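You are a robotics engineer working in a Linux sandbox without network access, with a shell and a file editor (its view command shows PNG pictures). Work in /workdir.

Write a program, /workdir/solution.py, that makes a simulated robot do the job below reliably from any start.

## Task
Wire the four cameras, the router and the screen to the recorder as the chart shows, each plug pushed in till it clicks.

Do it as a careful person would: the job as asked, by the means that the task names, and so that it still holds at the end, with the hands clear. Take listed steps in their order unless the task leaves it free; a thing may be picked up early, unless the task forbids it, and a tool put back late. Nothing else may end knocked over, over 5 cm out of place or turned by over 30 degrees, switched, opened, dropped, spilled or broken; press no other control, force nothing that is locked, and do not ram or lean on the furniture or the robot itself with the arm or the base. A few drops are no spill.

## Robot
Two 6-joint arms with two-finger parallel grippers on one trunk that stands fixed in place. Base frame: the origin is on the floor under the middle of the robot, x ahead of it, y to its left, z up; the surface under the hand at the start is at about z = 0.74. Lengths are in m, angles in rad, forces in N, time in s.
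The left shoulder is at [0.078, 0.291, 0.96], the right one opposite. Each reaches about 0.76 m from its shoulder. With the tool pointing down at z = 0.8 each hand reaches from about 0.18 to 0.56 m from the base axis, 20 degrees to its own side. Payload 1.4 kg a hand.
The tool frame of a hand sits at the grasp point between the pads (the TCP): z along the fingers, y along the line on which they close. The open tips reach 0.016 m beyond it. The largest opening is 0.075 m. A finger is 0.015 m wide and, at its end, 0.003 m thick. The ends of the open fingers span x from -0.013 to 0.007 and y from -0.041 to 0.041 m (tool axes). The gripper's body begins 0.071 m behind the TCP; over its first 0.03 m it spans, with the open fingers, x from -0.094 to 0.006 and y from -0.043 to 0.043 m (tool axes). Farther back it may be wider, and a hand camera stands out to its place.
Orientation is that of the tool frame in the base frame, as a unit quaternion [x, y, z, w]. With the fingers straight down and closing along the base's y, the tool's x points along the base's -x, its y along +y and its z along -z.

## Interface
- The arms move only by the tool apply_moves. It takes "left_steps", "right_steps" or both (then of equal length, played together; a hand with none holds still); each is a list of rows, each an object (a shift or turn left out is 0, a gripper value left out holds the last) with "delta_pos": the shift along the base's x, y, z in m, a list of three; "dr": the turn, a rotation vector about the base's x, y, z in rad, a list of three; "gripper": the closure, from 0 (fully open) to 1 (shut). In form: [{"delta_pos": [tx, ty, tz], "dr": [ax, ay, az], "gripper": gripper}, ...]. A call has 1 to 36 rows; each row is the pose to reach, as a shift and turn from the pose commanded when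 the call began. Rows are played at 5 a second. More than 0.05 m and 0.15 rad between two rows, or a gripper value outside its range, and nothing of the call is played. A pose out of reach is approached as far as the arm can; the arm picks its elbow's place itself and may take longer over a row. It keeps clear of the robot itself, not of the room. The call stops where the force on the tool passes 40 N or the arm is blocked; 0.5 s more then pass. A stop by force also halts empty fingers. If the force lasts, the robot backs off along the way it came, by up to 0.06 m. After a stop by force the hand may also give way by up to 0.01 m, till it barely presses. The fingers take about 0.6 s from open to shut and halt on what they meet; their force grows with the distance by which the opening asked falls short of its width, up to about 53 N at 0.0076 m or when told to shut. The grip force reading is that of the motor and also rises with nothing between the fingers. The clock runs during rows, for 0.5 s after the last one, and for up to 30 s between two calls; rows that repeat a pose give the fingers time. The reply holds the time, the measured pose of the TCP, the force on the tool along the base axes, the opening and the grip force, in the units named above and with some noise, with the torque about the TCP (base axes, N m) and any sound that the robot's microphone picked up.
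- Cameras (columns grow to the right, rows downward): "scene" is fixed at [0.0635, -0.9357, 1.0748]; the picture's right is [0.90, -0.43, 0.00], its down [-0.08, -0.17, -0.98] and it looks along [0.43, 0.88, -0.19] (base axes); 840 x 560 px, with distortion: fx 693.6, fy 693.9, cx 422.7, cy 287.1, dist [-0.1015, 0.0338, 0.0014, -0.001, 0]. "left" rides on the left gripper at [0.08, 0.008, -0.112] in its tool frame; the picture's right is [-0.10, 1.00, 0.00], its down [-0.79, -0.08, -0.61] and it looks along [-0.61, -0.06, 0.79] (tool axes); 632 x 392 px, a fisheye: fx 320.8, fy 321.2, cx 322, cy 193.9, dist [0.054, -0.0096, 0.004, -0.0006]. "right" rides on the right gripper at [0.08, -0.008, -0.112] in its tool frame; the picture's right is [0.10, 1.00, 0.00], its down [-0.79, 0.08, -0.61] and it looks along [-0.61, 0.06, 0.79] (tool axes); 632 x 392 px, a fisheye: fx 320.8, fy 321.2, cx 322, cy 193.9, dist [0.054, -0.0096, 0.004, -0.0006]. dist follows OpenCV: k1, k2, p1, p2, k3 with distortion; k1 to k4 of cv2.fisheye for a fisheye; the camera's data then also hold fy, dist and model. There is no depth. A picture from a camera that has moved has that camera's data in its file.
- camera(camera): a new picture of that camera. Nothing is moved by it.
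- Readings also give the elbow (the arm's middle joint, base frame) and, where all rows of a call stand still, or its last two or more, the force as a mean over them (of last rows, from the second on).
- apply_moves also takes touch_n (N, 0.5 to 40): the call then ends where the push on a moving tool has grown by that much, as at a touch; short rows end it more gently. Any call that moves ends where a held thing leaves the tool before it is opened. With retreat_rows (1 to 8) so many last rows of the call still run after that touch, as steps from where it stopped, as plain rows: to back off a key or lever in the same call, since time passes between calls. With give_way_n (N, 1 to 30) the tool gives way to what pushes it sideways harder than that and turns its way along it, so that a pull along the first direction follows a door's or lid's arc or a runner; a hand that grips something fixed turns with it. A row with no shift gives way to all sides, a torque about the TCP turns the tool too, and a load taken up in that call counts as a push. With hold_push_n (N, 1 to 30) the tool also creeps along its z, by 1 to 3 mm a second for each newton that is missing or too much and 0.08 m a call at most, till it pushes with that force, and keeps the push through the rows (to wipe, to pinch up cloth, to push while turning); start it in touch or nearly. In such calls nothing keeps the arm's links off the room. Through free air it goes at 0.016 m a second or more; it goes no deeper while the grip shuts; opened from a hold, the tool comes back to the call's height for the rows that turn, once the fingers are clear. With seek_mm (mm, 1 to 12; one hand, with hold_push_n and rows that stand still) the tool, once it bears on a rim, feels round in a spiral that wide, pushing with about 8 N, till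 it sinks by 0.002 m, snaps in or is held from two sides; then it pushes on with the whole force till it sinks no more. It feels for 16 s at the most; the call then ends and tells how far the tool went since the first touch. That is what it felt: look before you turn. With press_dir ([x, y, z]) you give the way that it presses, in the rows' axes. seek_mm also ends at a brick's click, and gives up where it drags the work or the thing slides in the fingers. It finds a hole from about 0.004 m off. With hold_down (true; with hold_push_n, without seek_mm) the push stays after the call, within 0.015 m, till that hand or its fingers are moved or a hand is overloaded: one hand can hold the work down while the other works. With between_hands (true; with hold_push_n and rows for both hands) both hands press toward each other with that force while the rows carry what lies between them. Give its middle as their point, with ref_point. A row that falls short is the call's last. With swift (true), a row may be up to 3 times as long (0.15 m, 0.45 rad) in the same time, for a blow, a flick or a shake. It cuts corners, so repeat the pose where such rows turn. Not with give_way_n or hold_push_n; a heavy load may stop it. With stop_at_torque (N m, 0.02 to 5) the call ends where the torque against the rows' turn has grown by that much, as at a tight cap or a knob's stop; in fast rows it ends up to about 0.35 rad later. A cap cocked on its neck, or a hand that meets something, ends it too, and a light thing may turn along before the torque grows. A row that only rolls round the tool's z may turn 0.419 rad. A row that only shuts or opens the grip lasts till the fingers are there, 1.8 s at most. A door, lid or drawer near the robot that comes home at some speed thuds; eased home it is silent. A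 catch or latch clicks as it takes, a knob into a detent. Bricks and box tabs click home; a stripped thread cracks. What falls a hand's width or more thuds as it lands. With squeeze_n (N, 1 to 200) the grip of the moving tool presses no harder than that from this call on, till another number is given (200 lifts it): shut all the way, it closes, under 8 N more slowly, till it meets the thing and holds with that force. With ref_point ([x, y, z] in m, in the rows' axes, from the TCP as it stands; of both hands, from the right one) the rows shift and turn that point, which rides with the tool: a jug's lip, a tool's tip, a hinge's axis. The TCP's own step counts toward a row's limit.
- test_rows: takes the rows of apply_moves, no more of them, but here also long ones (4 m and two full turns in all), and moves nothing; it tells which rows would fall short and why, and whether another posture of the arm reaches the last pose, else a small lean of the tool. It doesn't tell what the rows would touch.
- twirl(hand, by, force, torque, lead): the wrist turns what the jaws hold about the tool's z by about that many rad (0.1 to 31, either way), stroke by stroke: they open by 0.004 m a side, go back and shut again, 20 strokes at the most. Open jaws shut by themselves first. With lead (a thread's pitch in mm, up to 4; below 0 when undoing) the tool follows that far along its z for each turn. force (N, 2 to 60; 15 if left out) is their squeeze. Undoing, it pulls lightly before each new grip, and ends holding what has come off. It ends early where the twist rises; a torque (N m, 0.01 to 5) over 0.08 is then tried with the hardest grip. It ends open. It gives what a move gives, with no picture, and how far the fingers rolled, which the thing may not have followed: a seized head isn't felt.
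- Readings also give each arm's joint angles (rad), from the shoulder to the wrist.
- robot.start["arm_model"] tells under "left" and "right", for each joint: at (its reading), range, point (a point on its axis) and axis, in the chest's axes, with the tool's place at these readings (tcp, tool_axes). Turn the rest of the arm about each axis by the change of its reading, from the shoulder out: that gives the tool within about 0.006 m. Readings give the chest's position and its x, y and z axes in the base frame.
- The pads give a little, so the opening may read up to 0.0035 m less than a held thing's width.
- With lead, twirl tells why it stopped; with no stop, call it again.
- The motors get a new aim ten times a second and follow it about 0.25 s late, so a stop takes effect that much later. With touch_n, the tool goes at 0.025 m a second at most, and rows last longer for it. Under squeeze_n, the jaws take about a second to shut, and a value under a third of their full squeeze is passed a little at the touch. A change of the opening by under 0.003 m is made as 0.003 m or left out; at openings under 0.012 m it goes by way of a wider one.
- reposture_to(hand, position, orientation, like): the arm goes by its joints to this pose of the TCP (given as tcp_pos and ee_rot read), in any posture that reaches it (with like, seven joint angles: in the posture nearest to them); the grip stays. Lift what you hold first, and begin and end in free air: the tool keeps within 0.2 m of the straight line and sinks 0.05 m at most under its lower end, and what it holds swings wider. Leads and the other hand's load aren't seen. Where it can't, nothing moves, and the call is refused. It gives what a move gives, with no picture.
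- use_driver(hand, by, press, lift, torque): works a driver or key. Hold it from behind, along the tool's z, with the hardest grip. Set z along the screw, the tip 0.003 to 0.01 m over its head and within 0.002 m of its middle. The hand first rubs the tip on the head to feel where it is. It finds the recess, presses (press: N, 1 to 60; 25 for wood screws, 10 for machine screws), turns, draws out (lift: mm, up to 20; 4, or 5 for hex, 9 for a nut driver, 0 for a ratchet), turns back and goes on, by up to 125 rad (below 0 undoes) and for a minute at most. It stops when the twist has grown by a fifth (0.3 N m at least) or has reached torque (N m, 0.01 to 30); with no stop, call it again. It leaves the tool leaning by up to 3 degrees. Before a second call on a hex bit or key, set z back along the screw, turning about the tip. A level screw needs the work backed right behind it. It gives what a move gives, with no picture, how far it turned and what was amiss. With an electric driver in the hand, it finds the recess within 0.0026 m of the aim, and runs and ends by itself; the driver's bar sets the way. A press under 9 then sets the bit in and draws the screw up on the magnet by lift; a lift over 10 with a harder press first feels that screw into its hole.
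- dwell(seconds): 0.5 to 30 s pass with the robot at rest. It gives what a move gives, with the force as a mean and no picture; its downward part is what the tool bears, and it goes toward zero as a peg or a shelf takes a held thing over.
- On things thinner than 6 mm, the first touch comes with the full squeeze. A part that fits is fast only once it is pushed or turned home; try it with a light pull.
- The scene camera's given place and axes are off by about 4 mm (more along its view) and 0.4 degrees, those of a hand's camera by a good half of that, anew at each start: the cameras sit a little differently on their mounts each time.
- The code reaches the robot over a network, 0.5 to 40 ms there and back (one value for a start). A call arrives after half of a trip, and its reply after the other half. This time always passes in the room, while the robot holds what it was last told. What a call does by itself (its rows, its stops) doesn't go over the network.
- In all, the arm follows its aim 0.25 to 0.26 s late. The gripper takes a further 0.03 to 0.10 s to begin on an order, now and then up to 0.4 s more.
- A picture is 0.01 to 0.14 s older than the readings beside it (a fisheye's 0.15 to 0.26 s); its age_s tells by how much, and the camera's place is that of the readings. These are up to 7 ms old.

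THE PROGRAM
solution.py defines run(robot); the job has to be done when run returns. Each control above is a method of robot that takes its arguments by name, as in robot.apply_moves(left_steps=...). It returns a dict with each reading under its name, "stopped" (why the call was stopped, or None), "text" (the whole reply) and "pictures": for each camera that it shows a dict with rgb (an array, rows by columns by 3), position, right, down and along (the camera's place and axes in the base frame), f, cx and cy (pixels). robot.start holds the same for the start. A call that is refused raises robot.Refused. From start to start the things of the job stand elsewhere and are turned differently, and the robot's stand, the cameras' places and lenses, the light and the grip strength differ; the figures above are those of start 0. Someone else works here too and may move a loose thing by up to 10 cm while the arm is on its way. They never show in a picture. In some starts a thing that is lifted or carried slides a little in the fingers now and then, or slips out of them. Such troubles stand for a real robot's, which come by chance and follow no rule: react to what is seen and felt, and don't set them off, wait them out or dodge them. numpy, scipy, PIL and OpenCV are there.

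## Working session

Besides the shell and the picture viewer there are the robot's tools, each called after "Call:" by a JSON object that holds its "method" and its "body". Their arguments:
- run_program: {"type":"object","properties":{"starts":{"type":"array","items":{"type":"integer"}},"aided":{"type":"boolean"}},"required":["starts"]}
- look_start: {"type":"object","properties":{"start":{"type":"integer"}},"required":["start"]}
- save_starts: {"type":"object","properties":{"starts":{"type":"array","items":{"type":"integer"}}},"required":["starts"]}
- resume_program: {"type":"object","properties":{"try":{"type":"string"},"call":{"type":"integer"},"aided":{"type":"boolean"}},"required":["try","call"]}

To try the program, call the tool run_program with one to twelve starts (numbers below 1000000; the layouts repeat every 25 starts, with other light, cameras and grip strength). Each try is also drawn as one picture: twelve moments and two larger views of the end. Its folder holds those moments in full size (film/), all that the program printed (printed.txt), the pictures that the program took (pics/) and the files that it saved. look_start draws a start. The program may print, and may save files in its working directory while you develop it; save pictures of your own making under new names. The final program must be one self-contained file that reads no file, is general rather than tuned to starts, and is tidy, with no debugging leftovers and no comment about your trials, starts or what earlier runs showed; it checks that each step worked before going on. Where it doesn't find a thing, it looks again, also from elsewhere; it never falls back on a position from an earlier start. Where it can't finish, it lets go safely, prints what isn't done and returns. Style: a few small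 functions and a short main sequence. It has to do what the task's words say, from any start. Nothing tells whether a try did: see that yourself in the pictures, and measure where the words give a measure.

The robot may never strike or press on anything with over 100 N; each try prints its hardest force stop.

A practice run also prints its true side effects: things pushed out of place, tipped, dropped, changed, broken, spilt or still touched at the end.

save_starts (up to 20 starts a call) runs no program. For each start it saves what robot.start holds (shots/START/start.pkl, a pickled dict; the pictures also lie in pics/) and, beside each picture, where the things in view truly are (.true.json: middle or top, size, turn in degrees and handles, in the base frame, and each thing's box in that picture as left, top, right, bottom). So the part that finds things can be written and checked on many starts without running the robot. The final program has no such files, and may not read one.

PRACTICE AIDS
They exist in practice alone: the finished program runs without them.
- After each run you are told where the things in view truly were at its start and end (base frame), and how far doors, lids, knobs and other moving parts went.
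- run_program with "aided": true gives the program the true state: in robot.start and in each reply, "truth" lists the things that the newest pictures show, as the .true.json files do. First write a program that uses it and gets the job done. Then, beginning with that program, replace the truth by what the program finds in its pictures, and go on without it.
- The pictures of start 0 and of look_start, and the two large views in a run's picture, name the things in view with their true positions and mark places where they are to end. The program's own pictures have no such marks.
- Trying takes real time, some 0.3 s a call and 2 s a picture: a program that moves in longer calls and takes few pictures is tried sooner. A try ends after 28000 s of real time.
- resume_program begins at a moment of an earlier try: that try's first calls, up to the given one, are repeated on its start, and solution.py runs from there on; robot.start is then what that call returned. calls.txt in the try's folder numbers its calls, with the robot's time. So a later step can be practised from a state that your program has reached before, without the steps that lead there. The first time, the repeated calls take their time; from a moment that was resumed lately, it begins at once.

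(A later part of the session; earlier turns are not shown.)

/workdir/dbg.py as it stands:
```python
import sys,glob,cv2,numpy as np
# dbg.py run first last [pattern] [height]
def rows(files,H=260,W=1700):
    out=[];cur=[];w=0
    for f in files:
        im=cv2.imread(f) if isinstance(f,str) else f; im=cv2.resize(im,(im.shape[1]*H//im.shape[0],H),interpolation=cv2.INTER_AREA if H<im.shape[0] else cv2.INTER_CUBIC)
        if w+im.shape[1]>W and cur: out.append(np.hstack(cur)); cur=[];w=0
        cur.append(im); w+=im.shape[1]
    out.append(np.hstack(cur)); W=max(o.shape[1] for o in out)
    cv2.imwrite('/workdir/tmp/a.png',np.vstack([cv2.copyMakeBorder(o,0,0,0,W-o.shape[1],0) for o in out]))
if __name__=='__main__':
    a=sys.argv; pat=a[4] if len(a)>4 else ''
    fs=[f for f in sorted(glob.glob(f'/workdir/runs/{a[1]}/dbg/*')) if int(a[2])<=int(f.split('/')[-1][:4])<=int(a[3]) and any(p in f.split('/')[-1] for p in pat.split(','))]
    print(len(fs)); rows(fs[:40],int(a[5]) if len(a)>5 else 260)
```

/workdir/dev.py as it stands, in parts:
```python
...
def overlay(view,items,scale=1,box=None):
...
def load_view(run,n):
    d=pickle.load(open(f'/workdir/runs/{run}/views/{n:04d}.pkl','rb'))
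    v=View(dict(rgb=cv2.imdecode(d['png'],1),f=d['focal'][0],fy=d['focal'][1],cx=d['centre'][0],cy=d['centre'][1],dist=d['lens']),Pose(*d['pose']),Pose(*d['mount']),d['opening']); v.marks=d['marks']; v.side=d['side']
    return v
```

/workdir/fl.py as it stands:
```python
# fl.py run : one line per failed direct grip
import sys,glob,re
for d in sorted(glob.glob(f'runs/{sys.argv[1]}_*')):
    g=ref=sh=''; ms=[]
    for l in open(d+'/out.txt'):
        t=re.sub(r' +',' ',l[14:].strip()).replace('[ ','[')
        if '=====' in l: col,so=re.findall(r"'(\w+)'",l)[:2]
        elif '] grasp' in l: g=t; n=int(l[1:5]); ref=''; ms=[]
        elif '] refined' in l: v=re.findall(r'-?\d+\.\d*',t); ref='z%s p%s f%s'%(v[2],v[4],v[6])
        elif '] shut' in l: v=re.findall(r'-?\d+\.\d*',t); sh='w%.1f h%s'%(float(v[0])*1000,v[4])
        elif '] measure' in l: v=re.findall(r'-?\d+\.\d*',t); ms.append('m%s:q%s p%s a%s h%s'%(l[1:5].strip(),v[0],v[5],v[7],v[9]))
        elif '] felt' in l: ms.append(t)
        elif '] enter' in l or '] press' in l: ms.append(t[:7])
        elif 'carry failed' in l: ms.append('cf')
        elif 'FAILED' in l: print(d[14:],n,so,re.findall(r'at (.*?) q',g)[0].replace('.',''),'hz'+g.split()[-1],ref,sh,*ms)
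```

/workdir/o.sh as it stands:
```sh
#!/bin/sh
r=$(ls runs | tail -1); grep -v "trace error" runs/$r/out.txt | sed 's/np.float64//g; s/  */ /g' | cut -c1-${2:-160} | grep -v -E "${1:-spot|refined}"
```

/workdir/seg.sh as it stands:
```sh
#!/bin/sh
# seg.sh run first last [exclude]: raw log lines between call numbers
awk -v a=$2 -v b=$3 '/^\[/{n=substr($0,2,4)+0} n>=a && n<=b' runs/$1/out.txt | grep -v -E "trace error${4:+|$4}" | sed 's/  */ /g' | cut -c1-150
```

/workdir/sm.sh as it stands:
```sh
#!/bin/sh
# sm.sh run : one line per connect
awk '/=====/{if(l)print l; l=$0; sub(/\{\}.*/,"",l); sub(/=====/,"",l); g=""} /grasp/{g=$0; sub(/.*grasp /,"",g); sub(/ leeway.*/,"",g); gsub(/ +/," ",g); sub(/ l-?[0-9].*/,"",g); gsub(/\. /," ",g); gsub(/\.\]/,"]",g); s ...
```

View /workdir/tmp/a.png

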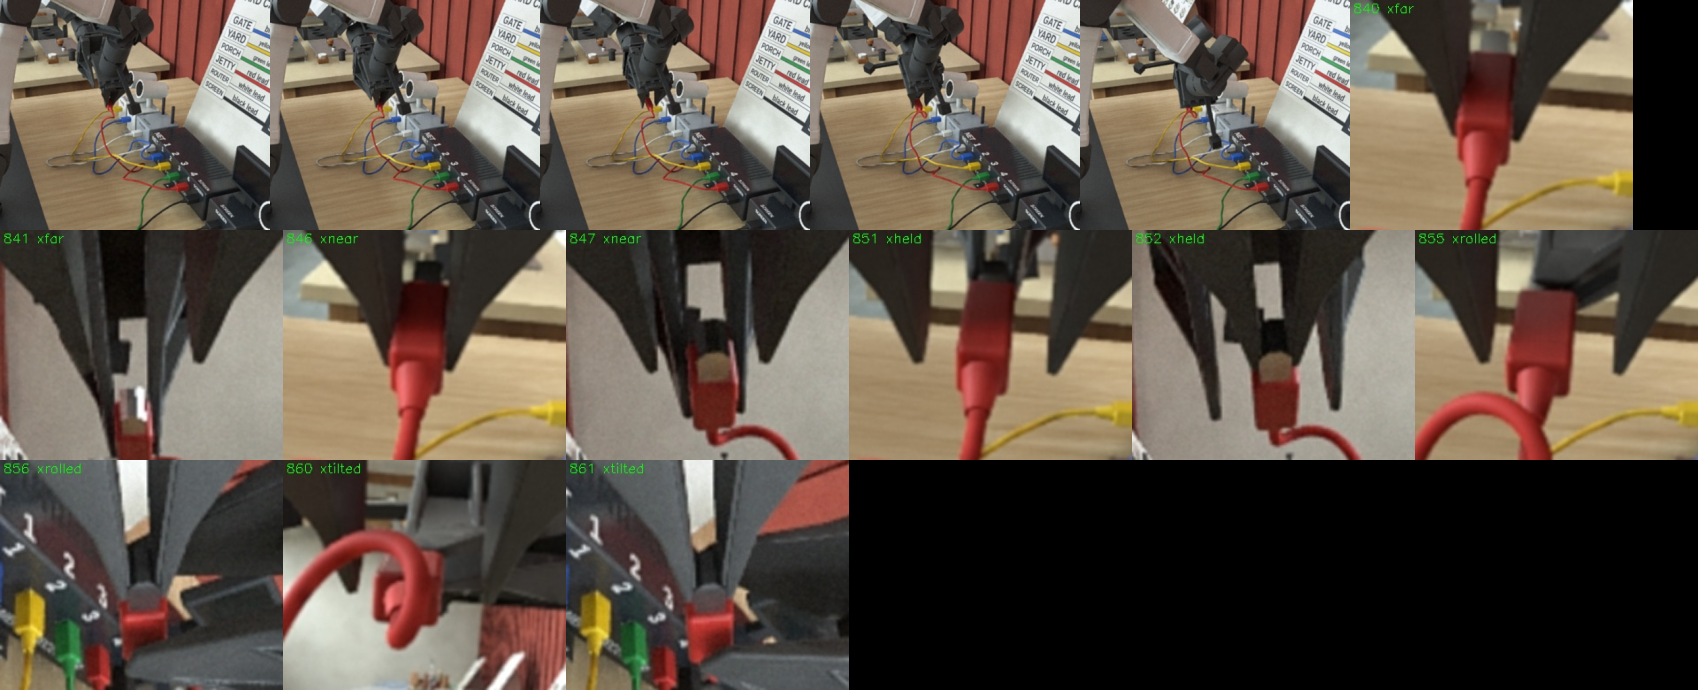

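```bash
cd /workdir && cat > t31.py <<'E'
# first close view of each NET / SCREEN job
from dev import *
from dbg import rows
import glob,re
ims=[]
for d in sorted(glob.glob(f'runs/{sys.argv[1]}_*')):
    want=None; seen=set()
    for l in open(d+'/out.txt'):
        if '=====' in l:
            so=re.findall(r"'(\w+)'",l)[1]; want=so if so in sys.argv[2:] and so not in seen else None; seen.add(so); k=0
        if want and '] grasp' in l:
            k+=1
            if k==2:
                n=int(l[1:5]); p=np.array(re.findall(r'at \[(.*?)\]',l)[0].split(),float)/1000
                v=load_view(d[5:],n); im=overlay(v,[],1,(np.r_[p,.006],(330,260))); cv2.putText(im,f'{d[14:]} {want} hz{l.split()[-1]}',(3,16),0,.55,(0,255,0),2); ims.append(im); want=None
rows(ims,220)
E
python3 t31.py 018 NET SCREEN
```

```text
(no output)
```

View /workdir/tmp/a.png

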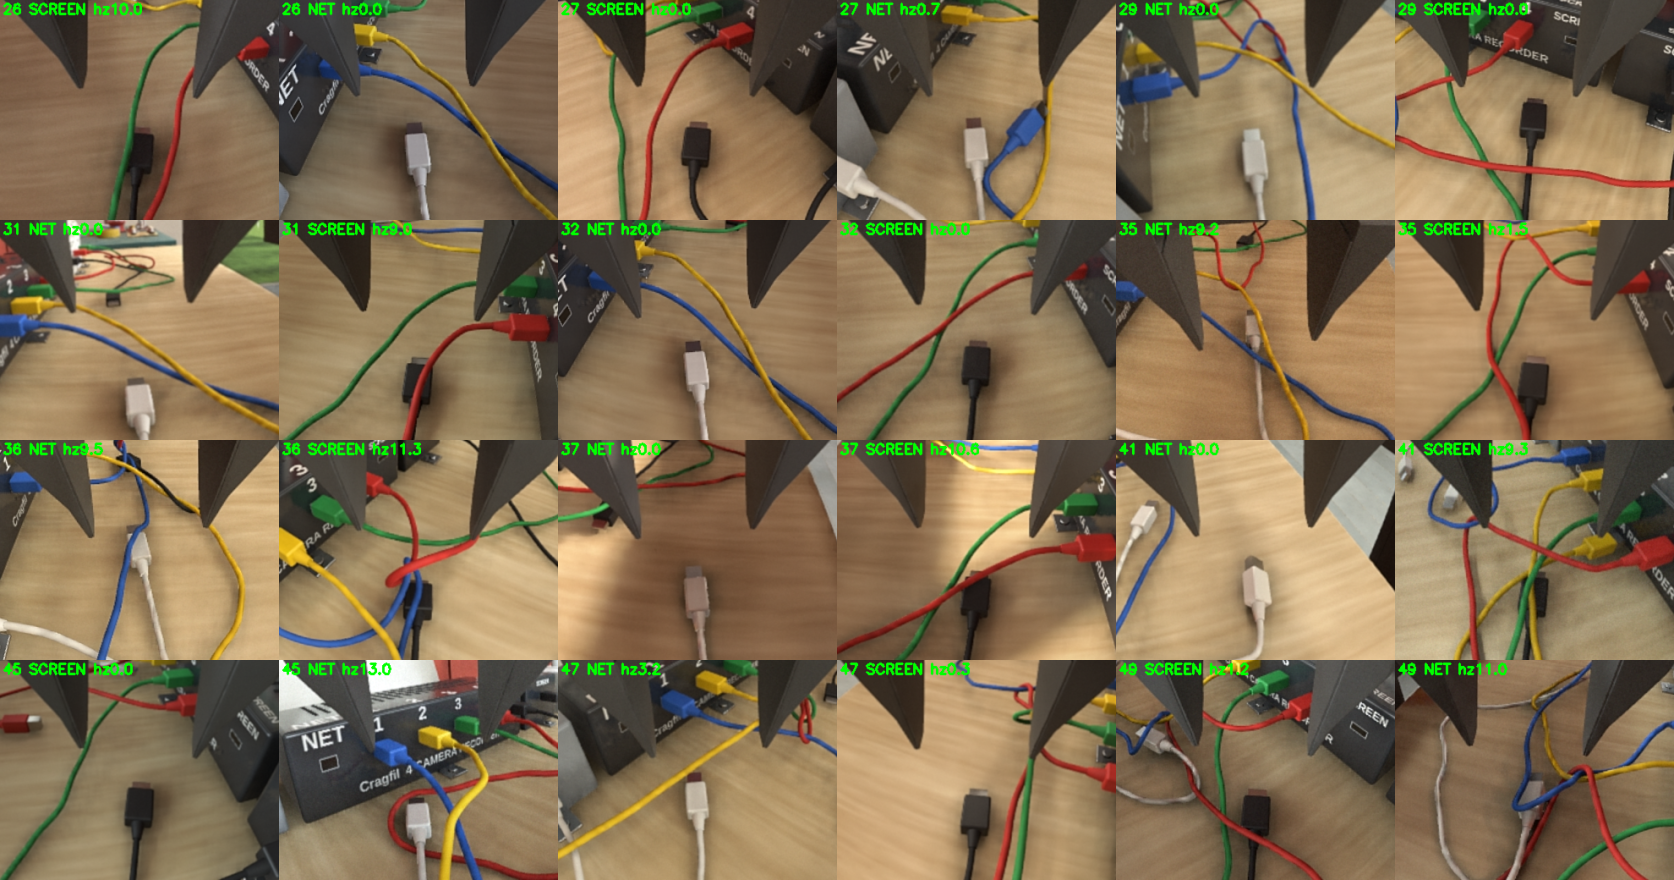

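```bash
cd /workdir && for r in runs/016_*; do echo "## $r: $(./sm.sh ${r#runs/} | sed -E 's/^[^(]*\(.[a-z]+., .([A-Z0-9]+).\)/\1/; s/\[[^]]*\] -?[0-9]+ q[0-9.]+//g; s/ t-?[0-9.]+//g; s/ D -?[0-9]+//g; s/ IND/I/g; s/ //g' | tr '\n' ' ' | cut -c1-520)"; done; grep -h "order" runs/018_*/out.txt | cut -c20- | tr -d "',"
```

```text
## runs/016_start0: MONITOR|rOK SCREEN|rOK ROUTER|lOK NET|lOK 2|rOK YARD|lOK 4|lI4L|lOK JETTY|rOK GATE|lOK 1|l!it_should|lOK PORCH|rFL|rOK 3|rOK 
## runs/016_start1: ROUTER|lOK NET|lOK MONITOR|rOK SCREEN|rOK 4|rOK JETTY|lI0L|rOK 2|r!plug_alone|rOK YARD|rI0L|lF!it_should|lF!it_should|rI-59L|rI-50!plug_alone|lF!it_should|lF!it_should PORCH|rOK 3|rOK GATE|lFL|lFL|lFL|lFL|lFL|l!was_seen|l!was_seen 1|lOK YARD!the_plug!the_plug!the_plug!the_plug!the_plug!the_plug!the_plug 
## runs/016_start10: MONITOR|rOK SCREEN|rOK ROUTER|lOK NET|lOK 4|lFL|lFL|lOK JETTY|lI0!plug_alone|lI-38L|rOK 2|rOK YARD|rI0L|l!was_seen|lFL|lFL|lFL|lOK GATE|lFL|lFL|lOK 1|lOK PORCH|rFL|rOK 3!in_sight!in_sight!in_sight!in_sight!in_sight!in_sight!in_sight 
## runs/016_start12: ROUTER|lOK NET|lOK MONITOR|rOK SCREEN|rOK 2|rOK YARD|lOK 4|l!the_socket|OK JETTY|lI0!it_should|rOK GATE|lL|lOK 1|l!plug_alone|l!plug_alone|lI-74revL|lI-38L|lI-38L|lI-38L|lI-38L PORCH|rOK 3|rOK 1|lI-38L|lI-50L|lI-38L|lI-38L|lI-38L|lI-38L|lI-74L 
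## runs/016_start16: 2|rOK YARD|rI0L|lFL|lFL|lFL|lFL|lFL|lFL MONITOR|rOK SCREEN|rFL|rOK ROUTER|lOK NET|lOK 4|rFL|rOK JETTY|rOK PORCH|rFL|rOK 3|rOK GATE|lOK 1|rFL|l!was_seen|l!was_seen|rI-74rev!plug_alone|l!was_seen|l!was_seen|rI-62revL 
## runs/016_start2: ROUTER|lOK NET|lOK MONITOR|rL|rFL|rFL|rOK SCREEN|rOK 2|rOK YARD|lOK 4|lL|lFL|lFL|lOK JETTY|rI-107!plug_alone!the_plug!the_plug!the_plug!the_plug!the_plug!the_plug PORCH|r!is_barred|r!is_barred|rI-38L|rI-38L|rI-38L|rI-38L|rI-38L 3|rOK 
## runs/016_start20: MONITOR|rOK SCREEN|rOK ROUTER|lOK NET|lOK 2|rOK YARD|lFL|lOK 4|rFL|rOK JETTY|rOK PORCH|rFL|rOK 3|rOK GATE|lOK 1|l!the_plug|lI-98!the_plug|l!the_plug|lI-86!the_plug|l!the_plug|lI-98!the_plug|lI-98!the_plug 1|lI-98!the_plug|l!the_plug|l!the_plug|l!the_plug|lI-110!the_plug|lI-110!the_plug|lI-98!the_plug 
## runs/016_start24: ROUTER|lOK NET|lOK MONITOR|rFL|rFL|rFL|rFL|rOK SCREEN|rFL|rOK 4|lFL|lOK JETTY|lI-4L|rOK 2|r!was_seen|r!was_seen|rI-38L|rOK YARD|rI0L|lFL|lOK PORCH|r!out_again!in_sight!in_sight!in_sight!in_sight!in_sight!in_sight 
## runs/016_start3: ROUTER|lOK NET|lOK MONITOR|rOK SCREEN|rOK 2|rOK YARD|rI0L|lFL|lOK 4|r!plug_alone|r!plug_alone|lI-50!it_should|rFL|rOK JETTY|rOK PORCH|rOK 3|rOK GATE|lFL|lOK 1|lF!it_should|lOK JETTY!in_sight!in_sight!in_sight!in_sight!in_sight!in_sight!in_sight 
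## runs/016_start4: MONITOR|rOK SCREEN|rOK ROUTER|lOK NET|lOK 4|lI0L|rFL|rOK JETTY|rOK 2|rOK YARD|rI0L|lOK PORCH|rI0L|rOK 3|rOK GATE|rI0L|l!plug_alone|l!plug_alone|lI-38L|lI-38L|lI-38L|lI-38L 1|l!plug_alone|lFL|lFL|lF!it_should|lI-38L|lI-38L|lFL 
## runs/016_start5: 4|lI-4L|rFL|r!the_socket|OK JETTY|rOK MONITOR|rOK SCREEN|rOK ROUTER|lFL|lOK NET|lOK 2|rOK YARD|rI0L|lFL|lOK PORCH|r!the_fingers|rOK 3|rOK GATE|lOK 1|lOK 
## runs/016_start8: ROUTER|lOK NET|lOK MONITOR|rOK SCREEN|rOK 2|rFL|rOK YARD|rI0L|lFL|lFL|lOK 4|lI0L|lI0L|rOK JETTY|lI0L|rOK GATE|l!plug_alone|lFL|lOK 1|lOK PORCH|rOK 3|r!is_barred|rOK 
 [MONITOR ROUTER GATE 1 PORCH 3 2 YARD 4 JETTY SCREEN NET]
 [MONITOR ROUTER GATE 1 PORCH 3 2 YARD 4 JETTY SCREEN NET]
 [ROUTER MONITOR GATE 1 PORCH 3 2 YARD 4 JETTY NET SCREEN]
 [ROUTER MONITOR PORCH 3 GATE 1 4 JETTY 2 YARD NET SCREEN]
 [ROUTER MONITOR PORCH 3 GATE 1 4 JETTY 2 YARD NET SCREEN]
 [ROUTER MONITOR GATE 1 PORCH 3 2 YARD 4 JETTY NET SCREEN]
 [ROUTER MONITOR PORCH 3 GATE 1 4 JETTY 2 YARD NET SCREEN]
 [ROUTER MONITOR PORCH 3 GATE 1 4 JETTY 2 YARD NET SCREEN]
 [MONITOR 2 GATE 1 PORCH 3 4 JETTY ROUTER NET SCREEN YARD]
 [MONITOR ROUTER GATE 1 PORCH 3 4 JETTY 2 YARD SCREEN NET]
 [ROUTER MONITOR GATE 1 PORCH 3 4 JETTY 2 YARD NET SCREEN]
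 [MONITOR ROUTER GATE 1 PORCH 3 2 YARD 4 JETTY SCREEN NET]
```

```bash
cd /workdir && python3 - <<'E'
import glob,json,numpy as np
for s in range(25):
    fs=glob.glob(f'shots/{s}/**/*.true.json',recursive=True)
    T={}
    for f in fs:
        d=json.load(open(f)); d=d if isinstance(d,list) else d.get('things',d)
        for t in d:
            p=t.get('middle') or t.get('top')
            if p: T[(t['name'],round(p[0],2),round(p[1],2))]=p
    if s==0: print({k[0] for k in T})
    print(s,' '.join(f"{c[:3]}:"+'/'.join('%d,%d'%(p[0]*100,p[1]*100) for k,p in T.items() if k[0]==c+' plug') for c in('white','red','blue','yellow','green')),[np.round(p[:2],2) for k,p in T.items() if 'recorder' in k[0]][:1])
E
```

```text
set()
0 whi: red: blu: yel: gre: []
1 whi: red: blu: yel: gre: []
2 whi: red: blu: yel: gre: []
3 whi: red: blu: yel: gre: []
4 whi: red: blu: yel: gre: []
5 whi: red: blu: yel: gre: []
6 whi: red: blu: yel: gre: []
7 whi: red: blu: yel: gre: []
8 whi: red: blu: yel: gre: []
9 whi: red: blu: yel: gre: []
10 whi: red: blu: yel: gre: []
11 whi: red: blu: yel: gre: []
12 whi: red: blu: yel: gre: []
13 whi: red: blu: yel: gre: []
14 whi: red: blu: yel: gre: []
15 whi: red: blu: yel: gre: []
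16 whi: red: blu: yel: gre: []
17 whi: red: blu: yel: gre: []
18 whi: red: blu: yel: gre: []
19 whi: red: blu: yel: gre: []
20 whi: red: blu: yel: gre: []
21 whi: red: blu: yel: gre: []
22 whi: red: blu: yel: gre: []
23 whi: red: blu: yel: gre: []
24 whi: red: blu: yel: gre: []
```

```bash
cd /workdir && ls shots | head -3; f=$(find shots -name "*.true.json" | head -1); echo $f; head -c 400 $f; python3 - <<'E'
import glob,json,re,numpy as np
D={}
for f in glob.glob('shots/**/*.true.json',recursive=True):
    s=int(re.findall(r'\d+',f)[0])%25; d=json.load(open(f)); d=d if isinstance(d,list) else d.get('things',d)
    for t in d:
        p=t.get('middle') or t.get('top')
        if p: D.setdefault(s,{})[(t['name'],round(p[0],2),round(p[1],2))]=p
print()
for s in sorted(D):
    T=D[s]; r=[p for k,p in T.items() if 'recorder' in k[0]]
    print(s,' '.join(f"{c[:3]}:"+'/'.join('%d,%d'%(p[0]*100,p[1]*100) for k,p in T.items() if k[0]==c+(' plug' if c!='black' else ' lead')) for c in('white','red','blue','black','yellow','green')))
E
```

```text
0
1
10
shots/3/pics/000_scene.true.json
{"time_s": 0.0, "things": [{"name": "blue lead", "centre": [0.34, 0.044, 0.743], "corners": [[0.33, -0.083, 0.746], [0.383, 0.149, 0.742], [0.352, 0.156, 0.742], [0.291, -0.073, 0.746]], "top_z": 0.746, "box": [323, 241, 349, 305]}, {"name": "blue plug", "centre": [0.285, -0.097, 0.746], "size": [0.016, 0.013, 0.053], "yaw": 166.0, "tilt": 90, "foot_top_z": [0.74, 0.753], "box": [318, 305, 328, 32
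```

```bash
cd /workdir && python3 - <<'E'
import glob,json,re,numpy as np
D={}
for f in glob.glob('shots/**/*.true.json',recursive=True):
    s=int(re.findall(r'\d+',f)[0])%25
    for t in json.load(open(f))['things']:
        p=t.get('centre')
        if p: D.setdefault(s,{})[(t['name'],round(p[0],2),round(p[1],2))]=p
for s in sorted(D):
    T=D[s]
    print(s,' '.join(f"{c[:3]}:"+'/'.join('%d,%d'%(p[0]*100,p[1]*100) for k,p in T.items() if k[0]==c+(' plug' if c!='black' else ' lead')) for c in('white','red','blue','black','yellow','green')))
E
```

```text
0 whi:45,4/49,3 red:37,0/41,0 blu:28,6/31,5 bla:46,-28 yel:38,-9/42,-9 gre:28,-6/31,-8
1 whi:42,-1/46,-1 red:32,-4/36,-3 blu:26,2/30,3 bla:39,-27 yel:32,-23/34,-24 gre:29,-14/32,-12
2 whi:36,8/40,9 red:28,3/32,3 blu:18,2/22,1 bla:34,-17 yel:28,-16/32,-17 gre:20,-10/24,-10
3 whi:48,-9/51,-8 red:36,-12/40,-13 blu:28,-9/32,-10 bla:50,-46 yel:38,-24/42,-24 gre:29,-30/33,-30
4 whi:42,-1/46,-2 red:33,-3/37,-3 blu:25,3/28,1 bla:44,-37 yel:33,-15/37,-14 gre:24,-14/28,-14
5 whi:46,-2/50,-4 red:47,5/51,5 blu:27,-2/30,-4 bla:48,-32 yel:38,-14/42,-14 gre:28,-22/32,-21
6 whi:44,-11/48,-13 red:33,-16/37,-16 blu:29,-9/33,-8 bla:50,-39 yel:38,-24/42,-24 gre:27,-23/31,-23
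7 whi:46,2/50,2 red:34,0/38,0 blu:32,10/36,10 bla:46,-24 yel:38,-6/42,-7 gre:28,-14/32,-14
8 whi:41,-10/45,-11 red:33,0/37,-1 blu:26,-11/30,-12 bla:40,-35 yel:34,-28/38,-28 gre:25,-22/29,-24
9 whi:47,0/51,-1 red:38,1/42,1 blu:30,5/34,4 bla:46,-24 yel:38,-9/42,-9 gre:30,-15/34,-16
10 whi:36,-1/40,0 red:34,11/38,11 blu:26,11/30,11 bla:44,-24 yel:33,-9/37,-9 gre:26,-8/30,-7
11 whi:39,-3/43,-3 red:31,-6/35,-5 blu:26,5/30,4 bla:41,-31 yel:33,-14/37,-14 gre:22,-7/26,-5
12 whi:41,7/45,7 red:32,6/37,3 blu:27,17/30,15 bla:43,-16 yel:33,-4/37,-4 gre:23,-10/27,-11
13 whi:46,7/50,6 red:37,0/41,0 blu:29,6/32,5 bla:43,-24 yel:38,-9/41,-10 gre:30,-14/33,-12
14 whi:46,4/50,5 red:38,-1/42,0 blu:30,-3/34,-2 bla:48,-33 yel:38,-14/42,-14 gre:26,-13/30,-14
15 whi:44,-5/48,-5 red:38,5/42,5 blu:27,-4/31,-6 bla:49,-32 yel:38,-14/42,-14 gre:28,-23/32,-22
16 whi:40,-9/43,-11 red:37,-1/41,0 blu:30,-9/33,-11 bla:48,-34 yel:48,-27/52,-27 gre:36,-18/40,-19
17 whi:42,-1/46,-1 red:34,-1/38,0 blu:26,-1/28,-1 bla:44,-35 yel:33,-17/37,-17 gre:25,-18/29,-18
18 whi:43,-1/47,-1 red:37,9/41,7 blu:29,0/32,2 bla:49,-27 yel:38,-9/42,-9 gre:30,-11/33,-12
19 whi:47,-3/51,-3 red:39,-2/43,-1 blu:31,-3/34,-3 bla:47,-31 yel:37,-27/41,-27 gre:31,-16/35,-17
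20 whi:42,-13/46,-13 red:33,-11/36,-11 blu:21,-13/25,-12 bla:42,-45 yel:34,-25/37,-24 gre:25,-19/29,-19
21 whi:46,1/50,1 red:37,1/41,1 blu:30,-3/34,-2 bla:50,-36 yel:38,-17/42,-17 gre:26,-12/30,-12
22 whi:46,1/50,2 red:38,10/42,11 blu:28,9/32,9 bla:49,-21 yel:38,-17/41,-15 gre:30,-8/33,-5
23 whi:46,8/50,8 red:37,9/42,12 blu:27,6/31,7 bla:45,-18 yel:38,-12/42,-13 gre:33,-2/36,-3
24 whi:38,4/41,4 red:28,5/32,4 blu:17,0/21,0 bla:37,-31 yel:28,-14/32,-14 gre:21,-20/25,-21
```

```bash
cd /workdir && grep -h -o "'heard': '[^']*'" runs/018_*/out.txt | sort | uniq -c; grep "pop" runs/018_*/out.txt | cut -c1-120; ./seg.sh 018_start47 560 640 "spot|refined|grasp" | grep -v -E "push 0" | awk '/slip/{s=$0;next}{if(s)print s; s=""; print}' | head -40; ./seg.sh 018_start26 375 392 "spot|refined|grasp|slip"
```

```text
      4 'heard': 'pop'
    137 'heard': 'snap'
runs/018_start26/out.txt:   [#703 t=1046.1] {'heard': 'pop'}
runs/018_start36/out.txt:   [#980 t=1559.3] {'heard': 'pop'}
runs/018_start45/out.txt:   [#1039 t=1562.5] {'heard': 'pop'}
runs/018_start47/out.txt:   [#901 t=1369.7] {'heard': 'pop'}
[ 569 889.2] shut 0.0152 50.0 pad [ 0.6 -0. 0. ] tilt 0.76 tipz 45.0
[ 575 895.9] measure 0.65 [ 0.1 -0.4 -0.1] [ 0.2 0. -0.5] pad [0.6 0.4 0.1] tilt 0.76
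[ 577 899.7] off [ 15. -9. -8. -23. -79. 19.] [2.7, -7.1, -0.7] tcp [-90.3 192.3 93.5]
[ 578 901.5] off [ 46. -9. -2. -11. -162. 47.] [3.0, -8.8, -1.4] tcp [-81.6 273.2 92.4]
[ 579 903.2] off [ 57. -9. 5. 6. -139. 56.] [-1.0, -10.0, 2.1] tcp [-66.2 306.9 57. ]
[ 580 904.5] off [ 44. -3. 2. 9. -139. 47.] [-3.0, -8.4, 1.2] tcp [-50.2 311.8 55.1]
[ 583 907.8] felt 1.6
[ 584 910.7] off [ 20. 3. -1. 10. -76. 20.] [-4.4, -4.7, 1.8] tcp [-41.4 344.5 52.9]
[ 585 910.7] slip [0.1 0. 0.3] marks 4 nose [ -5.4 337.6 43.7]
[ 586 913.4] off [ 23. 3. 3. -5. -80. 15.] [-3.6, -7.7, 0.7] tcp [-40.6 341.8 54.3]
[ 587 913.4] slip [-0. -0. -0.] marks 4 nose [ -4.1 338.9 45.7]
[ 588 916.1] off [ 9. 6. -3. 3. -67. -7.] [-3.7, -6.2, 1.9] tcp [-40.2 351.2 53.7]
[ 589 916.1] slip [-0.1 -0. -0.3] marks 4 nose [ -4.4 347. 44.4]
[ 590 918.8] off [ 6. 1. -0. 1. -49. -2.] [-4.0, -7.5, 0.9] tcp [-40.3 355. 54.7]
[ 591 918.8] slip [-0.1 -0. -0.3] marks 4 nose [ -4.1 352. 45.7]
[ 592 922.0] enter False (0, 0.001) [ 1.5 -9.6 -6.6] [-8.0, -11.0, 1.6]
[ 594 924.9] drawn None [-12. -7. -0.8]
[ 597 929.9] off [-14. -4. 4. -65. -35. -10.] [0.1, -9.3, -1.9] tcp [-155.2 360.3 87. ]
[ 599 931.8] off [-16. 31. -57. 20. -18. -4.] [5.1, -7.6, -1.6] tcp [-154.1 364.6 104.9]
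[ 600 931.8] measure 0.60 [-0.1 -0.5 -0. ] [ 0.1 -0.1 -0.3] pad [-0.8 0.6 0.2] tilt 0.76
[ 602 935.6] off [-5. -5. 8. -6. 46. -1.] [-3.2, -6.0, -0.1] tcp [-65.6 367.4 84.9]
[ 603 937.2] off [-2. -8. 6. 5. 51. -1.] [-3.3, -5.9, 0.8] tcp [-50.3 367.9 54.9]
[ 606 940.2] felt -1.1
[ 614 951.2] slip [-0.1 -0. -0.3] marks 4 nose [ -4.6 366.3 48.1]
[ 615 954.3] enter False (0, 0.0025) [-0.2 3.1 -2.8] [-9.8, -4.1, 4.6]
[ 617 957.2] drawn None [-13. 2.4 0.8]
[ 620 962.2] off [ -3. -4. 2. -52. -42. -8.] [-0.7, -9.1, -1.5] tcp [-156.8 363.8 87.4]
[ 622 964.1] off [ -3. -35. 38. -52. -55. 8.] [4.9, -11.8, -1.9] tcp [-164.4 360.8 103.5]
[ 623 964.1] measure 0.61 [-0. -0.4 -0. ] [ 0.2 -0.2 -0.1] pad [ 0.3 0.4 -0.2] tilt 0.76
[ 625 967.9] off [-18. 3. -25. 72. 55. -19.] [-3.1, -3.8, -0.1] tcp [-71.2 375.9 82.8]
[ 626 969.5] off [-15. -5. -23. 75. 59. -19.] [-4.0, -4.3, 1.0] tcp [-54.9 375.8 53.1]
[ 629 972.5] felt 0.8
[ 637 983.5] slip [-0.1 -0. -0.3] marks 4 nose [ -4.9 368.5 44.1]
[ 638 986.6] enter True (0, -0.0005) [ 1. 2.2 -2.2] [-8.9, -2.7, 3.4]
[ 639 986.6] slip [-0.1 -0. -0.3] marks 3 nose [ 0.4 367.4 41.8]
[ 640 988.0] push 6 nose [ 1. 366.1 45.5] ang [ 0.1 0.1 -0. ] [-12.5, -3.6, 2.4]
[ 378 586.0] felt 0.7
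[ 381 591.8] enter True (0, 0.001) [ 4.6 -0.4 0.4] [-8.1, -0.5, 3.9]
[ 383 593.3] push 6 nose [ 6.3 364.7 46.5] ang [-0.1 -0.1 -0.2] [-5.3, 0.4, 0.3]
[ 385 594.7] push 10 nose [ 5.8 365.2 44.2] ang [-0.2 0.1 0.2] [-14.7, 0.9, -0.5]
 [#387 t=596.2] {'heard': 'snap'}
[ 387 596.2] push 13 nose [ 9.9 365.1 44.9] ang [ 0.1 -0.3 -0.1] [-14.7, 0.5, 2.1]
[ 388 597.8] push 0 nose [ 12.5 365.3 44.5] ang [ 0.2 0.1 -0.2] [1.9, -1.4, -5.4]
[ 388 597.8] press True [12.5 0.3 -0.5]
[ 391 600.9] PLUGGED YARD
[ 391 600.9] ===== 8 ('red', '4') {} resume at 390
```

```bash
cd /workdir && python3 fl.py 018 | grep -v -E " w1[12]\.[0-9] " | cut -c1-230
```

```text
26 418 4 [-173 39] -5 hz4.3 z8.5 p9.2 f0.66 w14.9 h11.3 m428:q0.69 p-0.5 a0.7 h9.2
26 477 JETTY [-90 41] 64 hz8.0 z5.8 p-0.6 f0.53 w14.9 h7.9 m489:q0.62 p2.4 a2.2 h7.3
27 351 3 [-247 -66] 90 hz0.0 z6.9 p1. f0.75 w14.8 h6.7 m361:q0.72 p0.4 a-1.5 h6.3
27 603 4 [-132 91] -87 hz7.0 z6.3 p0.5 f0.69 w14.4 h12.9 m614:q0.76 p1.5 a-4.9 h11.4
27 626 4 [-135 -7] -59 hz4.0 z6. p0.7 f0.68 w14.8 h11.6 m639:q0.70 p2.2 a0.1 h7.3
27 984 1 [-140 12] -131 hz0.0 z12.7 p20.4 f0.66 w15.2 h-3.5 m996:q0.39 p-0.4 a0.1 h-2. felt 0.9 m1014:q0.48 p-7.1 a-2.7 h-7.6 felt -2.3 enter F m1036:q0.51 p-10. a-0.8 h-8.8 felt -0.7 enter F
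29 184 PORCH [-217 -55] 104 hz0.0 z6.4 p0.2 f0.94 w15.1 h1.1 m194:q0.68 p-9.9 a2. h2.6
35 433 JETTY [-173 124] -41 hz3.6 z7.1 p0.5 f0.78 w14.8 h5.5 m444:q0.70 p-0.4 a-0.2 h5.
35 516 NET [-114 74] -59 hz2.1 z7.1 p1.4 f0.73 w15.2 h3.7 m529:q0.67 p-5.6 a9.8 h-1.
35 541 NET [-87 135] -27 hz0.0 z8.7 p-9.3 f0.50 w15.2 h-0.9 m553:q0.57 p7.5 a-2.7 h-7.4 felt -5.5 m569:q0.55 p8.1 a2.7 h-8.3 felt -0.0 m585:q0.57 p8.5 a2.8 h-8.2 felt 0.1
36 453 2 [-108 -21] 57 hz11.1 z8.5 p-2. f0.50 w15.0 h1.1 m465:q0.62 p1.2 a-0.4 h-1.8 felt 12.4 m479:q0.57 p-1. a-12.8 h2.5
36 1004 MONITOR [-94 -165] 6 hz0.3 z6.9 p5.3 f0.48 w19.0 h-0.1 m1014:q0.59 p10.2 a1.8 h-1.8 felt -4.6 m1032:q0.60 p26. a6.1 h2.7
41 429 ROUTER [-122 28] -108 hz9.2 z4.8 p-0.8 f0.42 w14.7 h4.5 cf m440:q0.35 p-9.7 a9.8 h6.1
41 512 NET [-216 198] -104 hz0.0 z12. p4.2 f0.59 w18.9 h-3.4 m522:q0.33 p6.9 a-0. h-5.4
41 707 SCREEN [-109 5] 64 hz9.6 z8.4 p3.3 f0.53 w18.5 h2.7 m718:q0.48 p8.9 a-4. h-2.5 felt 36.0 m732:q0.33 p-1. a-35.9 h15.3
41 763 SCREEN [-76 -11] 45 hz5.7 z7.1 p-6.1 f0.37 w19.2 h2. m774:q0.62 p7.3 a3.5 h-4. felt 35.8 m788:q0.48 p7.7 a-31.5 h5.3
41 1044 ROUTER [-112 167] -38 hz0.0 z8.6 p-2.9 f0.45 w18.7 h0.9 m1056:q0.42 p-4. a-1.8 h-4.2 felt -3.9
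45 151 1 [-289 57] -89 hz0.0 z7.6 p1.7 f0.66 w14.8 h8.7 m162:q0.70 p0.4 a-1.4 h4.7
45 557 YARD [-120 -15] 9 hz3.0 z6.9 p0.6 f0.57 w14.8 h6.6 cf cf m567:q0.57 p0.2 a-0.7 h5.4
47 24 ROUTER [-51 65] -74 hz0.0 z5.9 p-3.5 f0.88 w15.2 h4. m36:q0.50 p-1.1 a-0.3 h3.1 felt -3.6 m52:q0.34 p-1.6 a3.1 h1.6
47 563 YARD [-199 35] -9 hz0.0 z8.8 p2.2 f0.84 w15.2 h0. m575:q0.65 p0. a0.6 h0.1 felt 1.6 enter F m600:q0.60 p-0.1 a-0.8 h0.2 felt -1.1 enter F m623:q0.61 p-0.2 a0.3 h-0.2 felt 0.8 enter T press F
47 661 YARD [-106 349] -4 hz0.0 z8.4 p16.7 f0.77 w15.2 h-1.7 m672:q0.49 p10.1 a0.8 h-1.3
49 161 1 [-259 131] -94 hz0.0 z5.9 p-0.9 f0.72 w14.8 h9.6 m172:q0.67 p2.2 a-0.8 h9.8
49 275 3 [-237 -119] 87 hz0.0 z4.4 p-1. f0.57 w14.8 h10.9 m286:q0.64 p-0.2 a-0.8 h10.2
49 540 JETTY [-131 101] -30 hz0.5 z7.5 p12.9 f0.57 w15.1 h-1.1 m550:q0.58 p9.5 a-0.3 h-1.1
49 565 JETTY [-99 109] 42 hz2.5 z12.4 p-6.5 f0.56 w15.6 h-5.3 m577:q0.47 p-0.4 a-0.8 h-3.6 cf m585:q0.57 p-1.9 a-0.8 h-3.7 cf m592:q0.62 p-1. a-0.7 h-3.5 cf
49 627 JETTY [-159 -66] 151 hz2.0 z7.7 p12.5 f0.53 w15.1 h5.4 m637:q0.57 p11.3 a-3.3 h-0.9
49 766 NET [-135 -10] 101 hz11.0 z6.8 p2.1 f0.43 w14.8 h2.1 m777:q0.54 p1.9 a-4.3 h0.1 felt 9.1 enter F m802:q0.69 p-1. a-13.3 h2.6
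```

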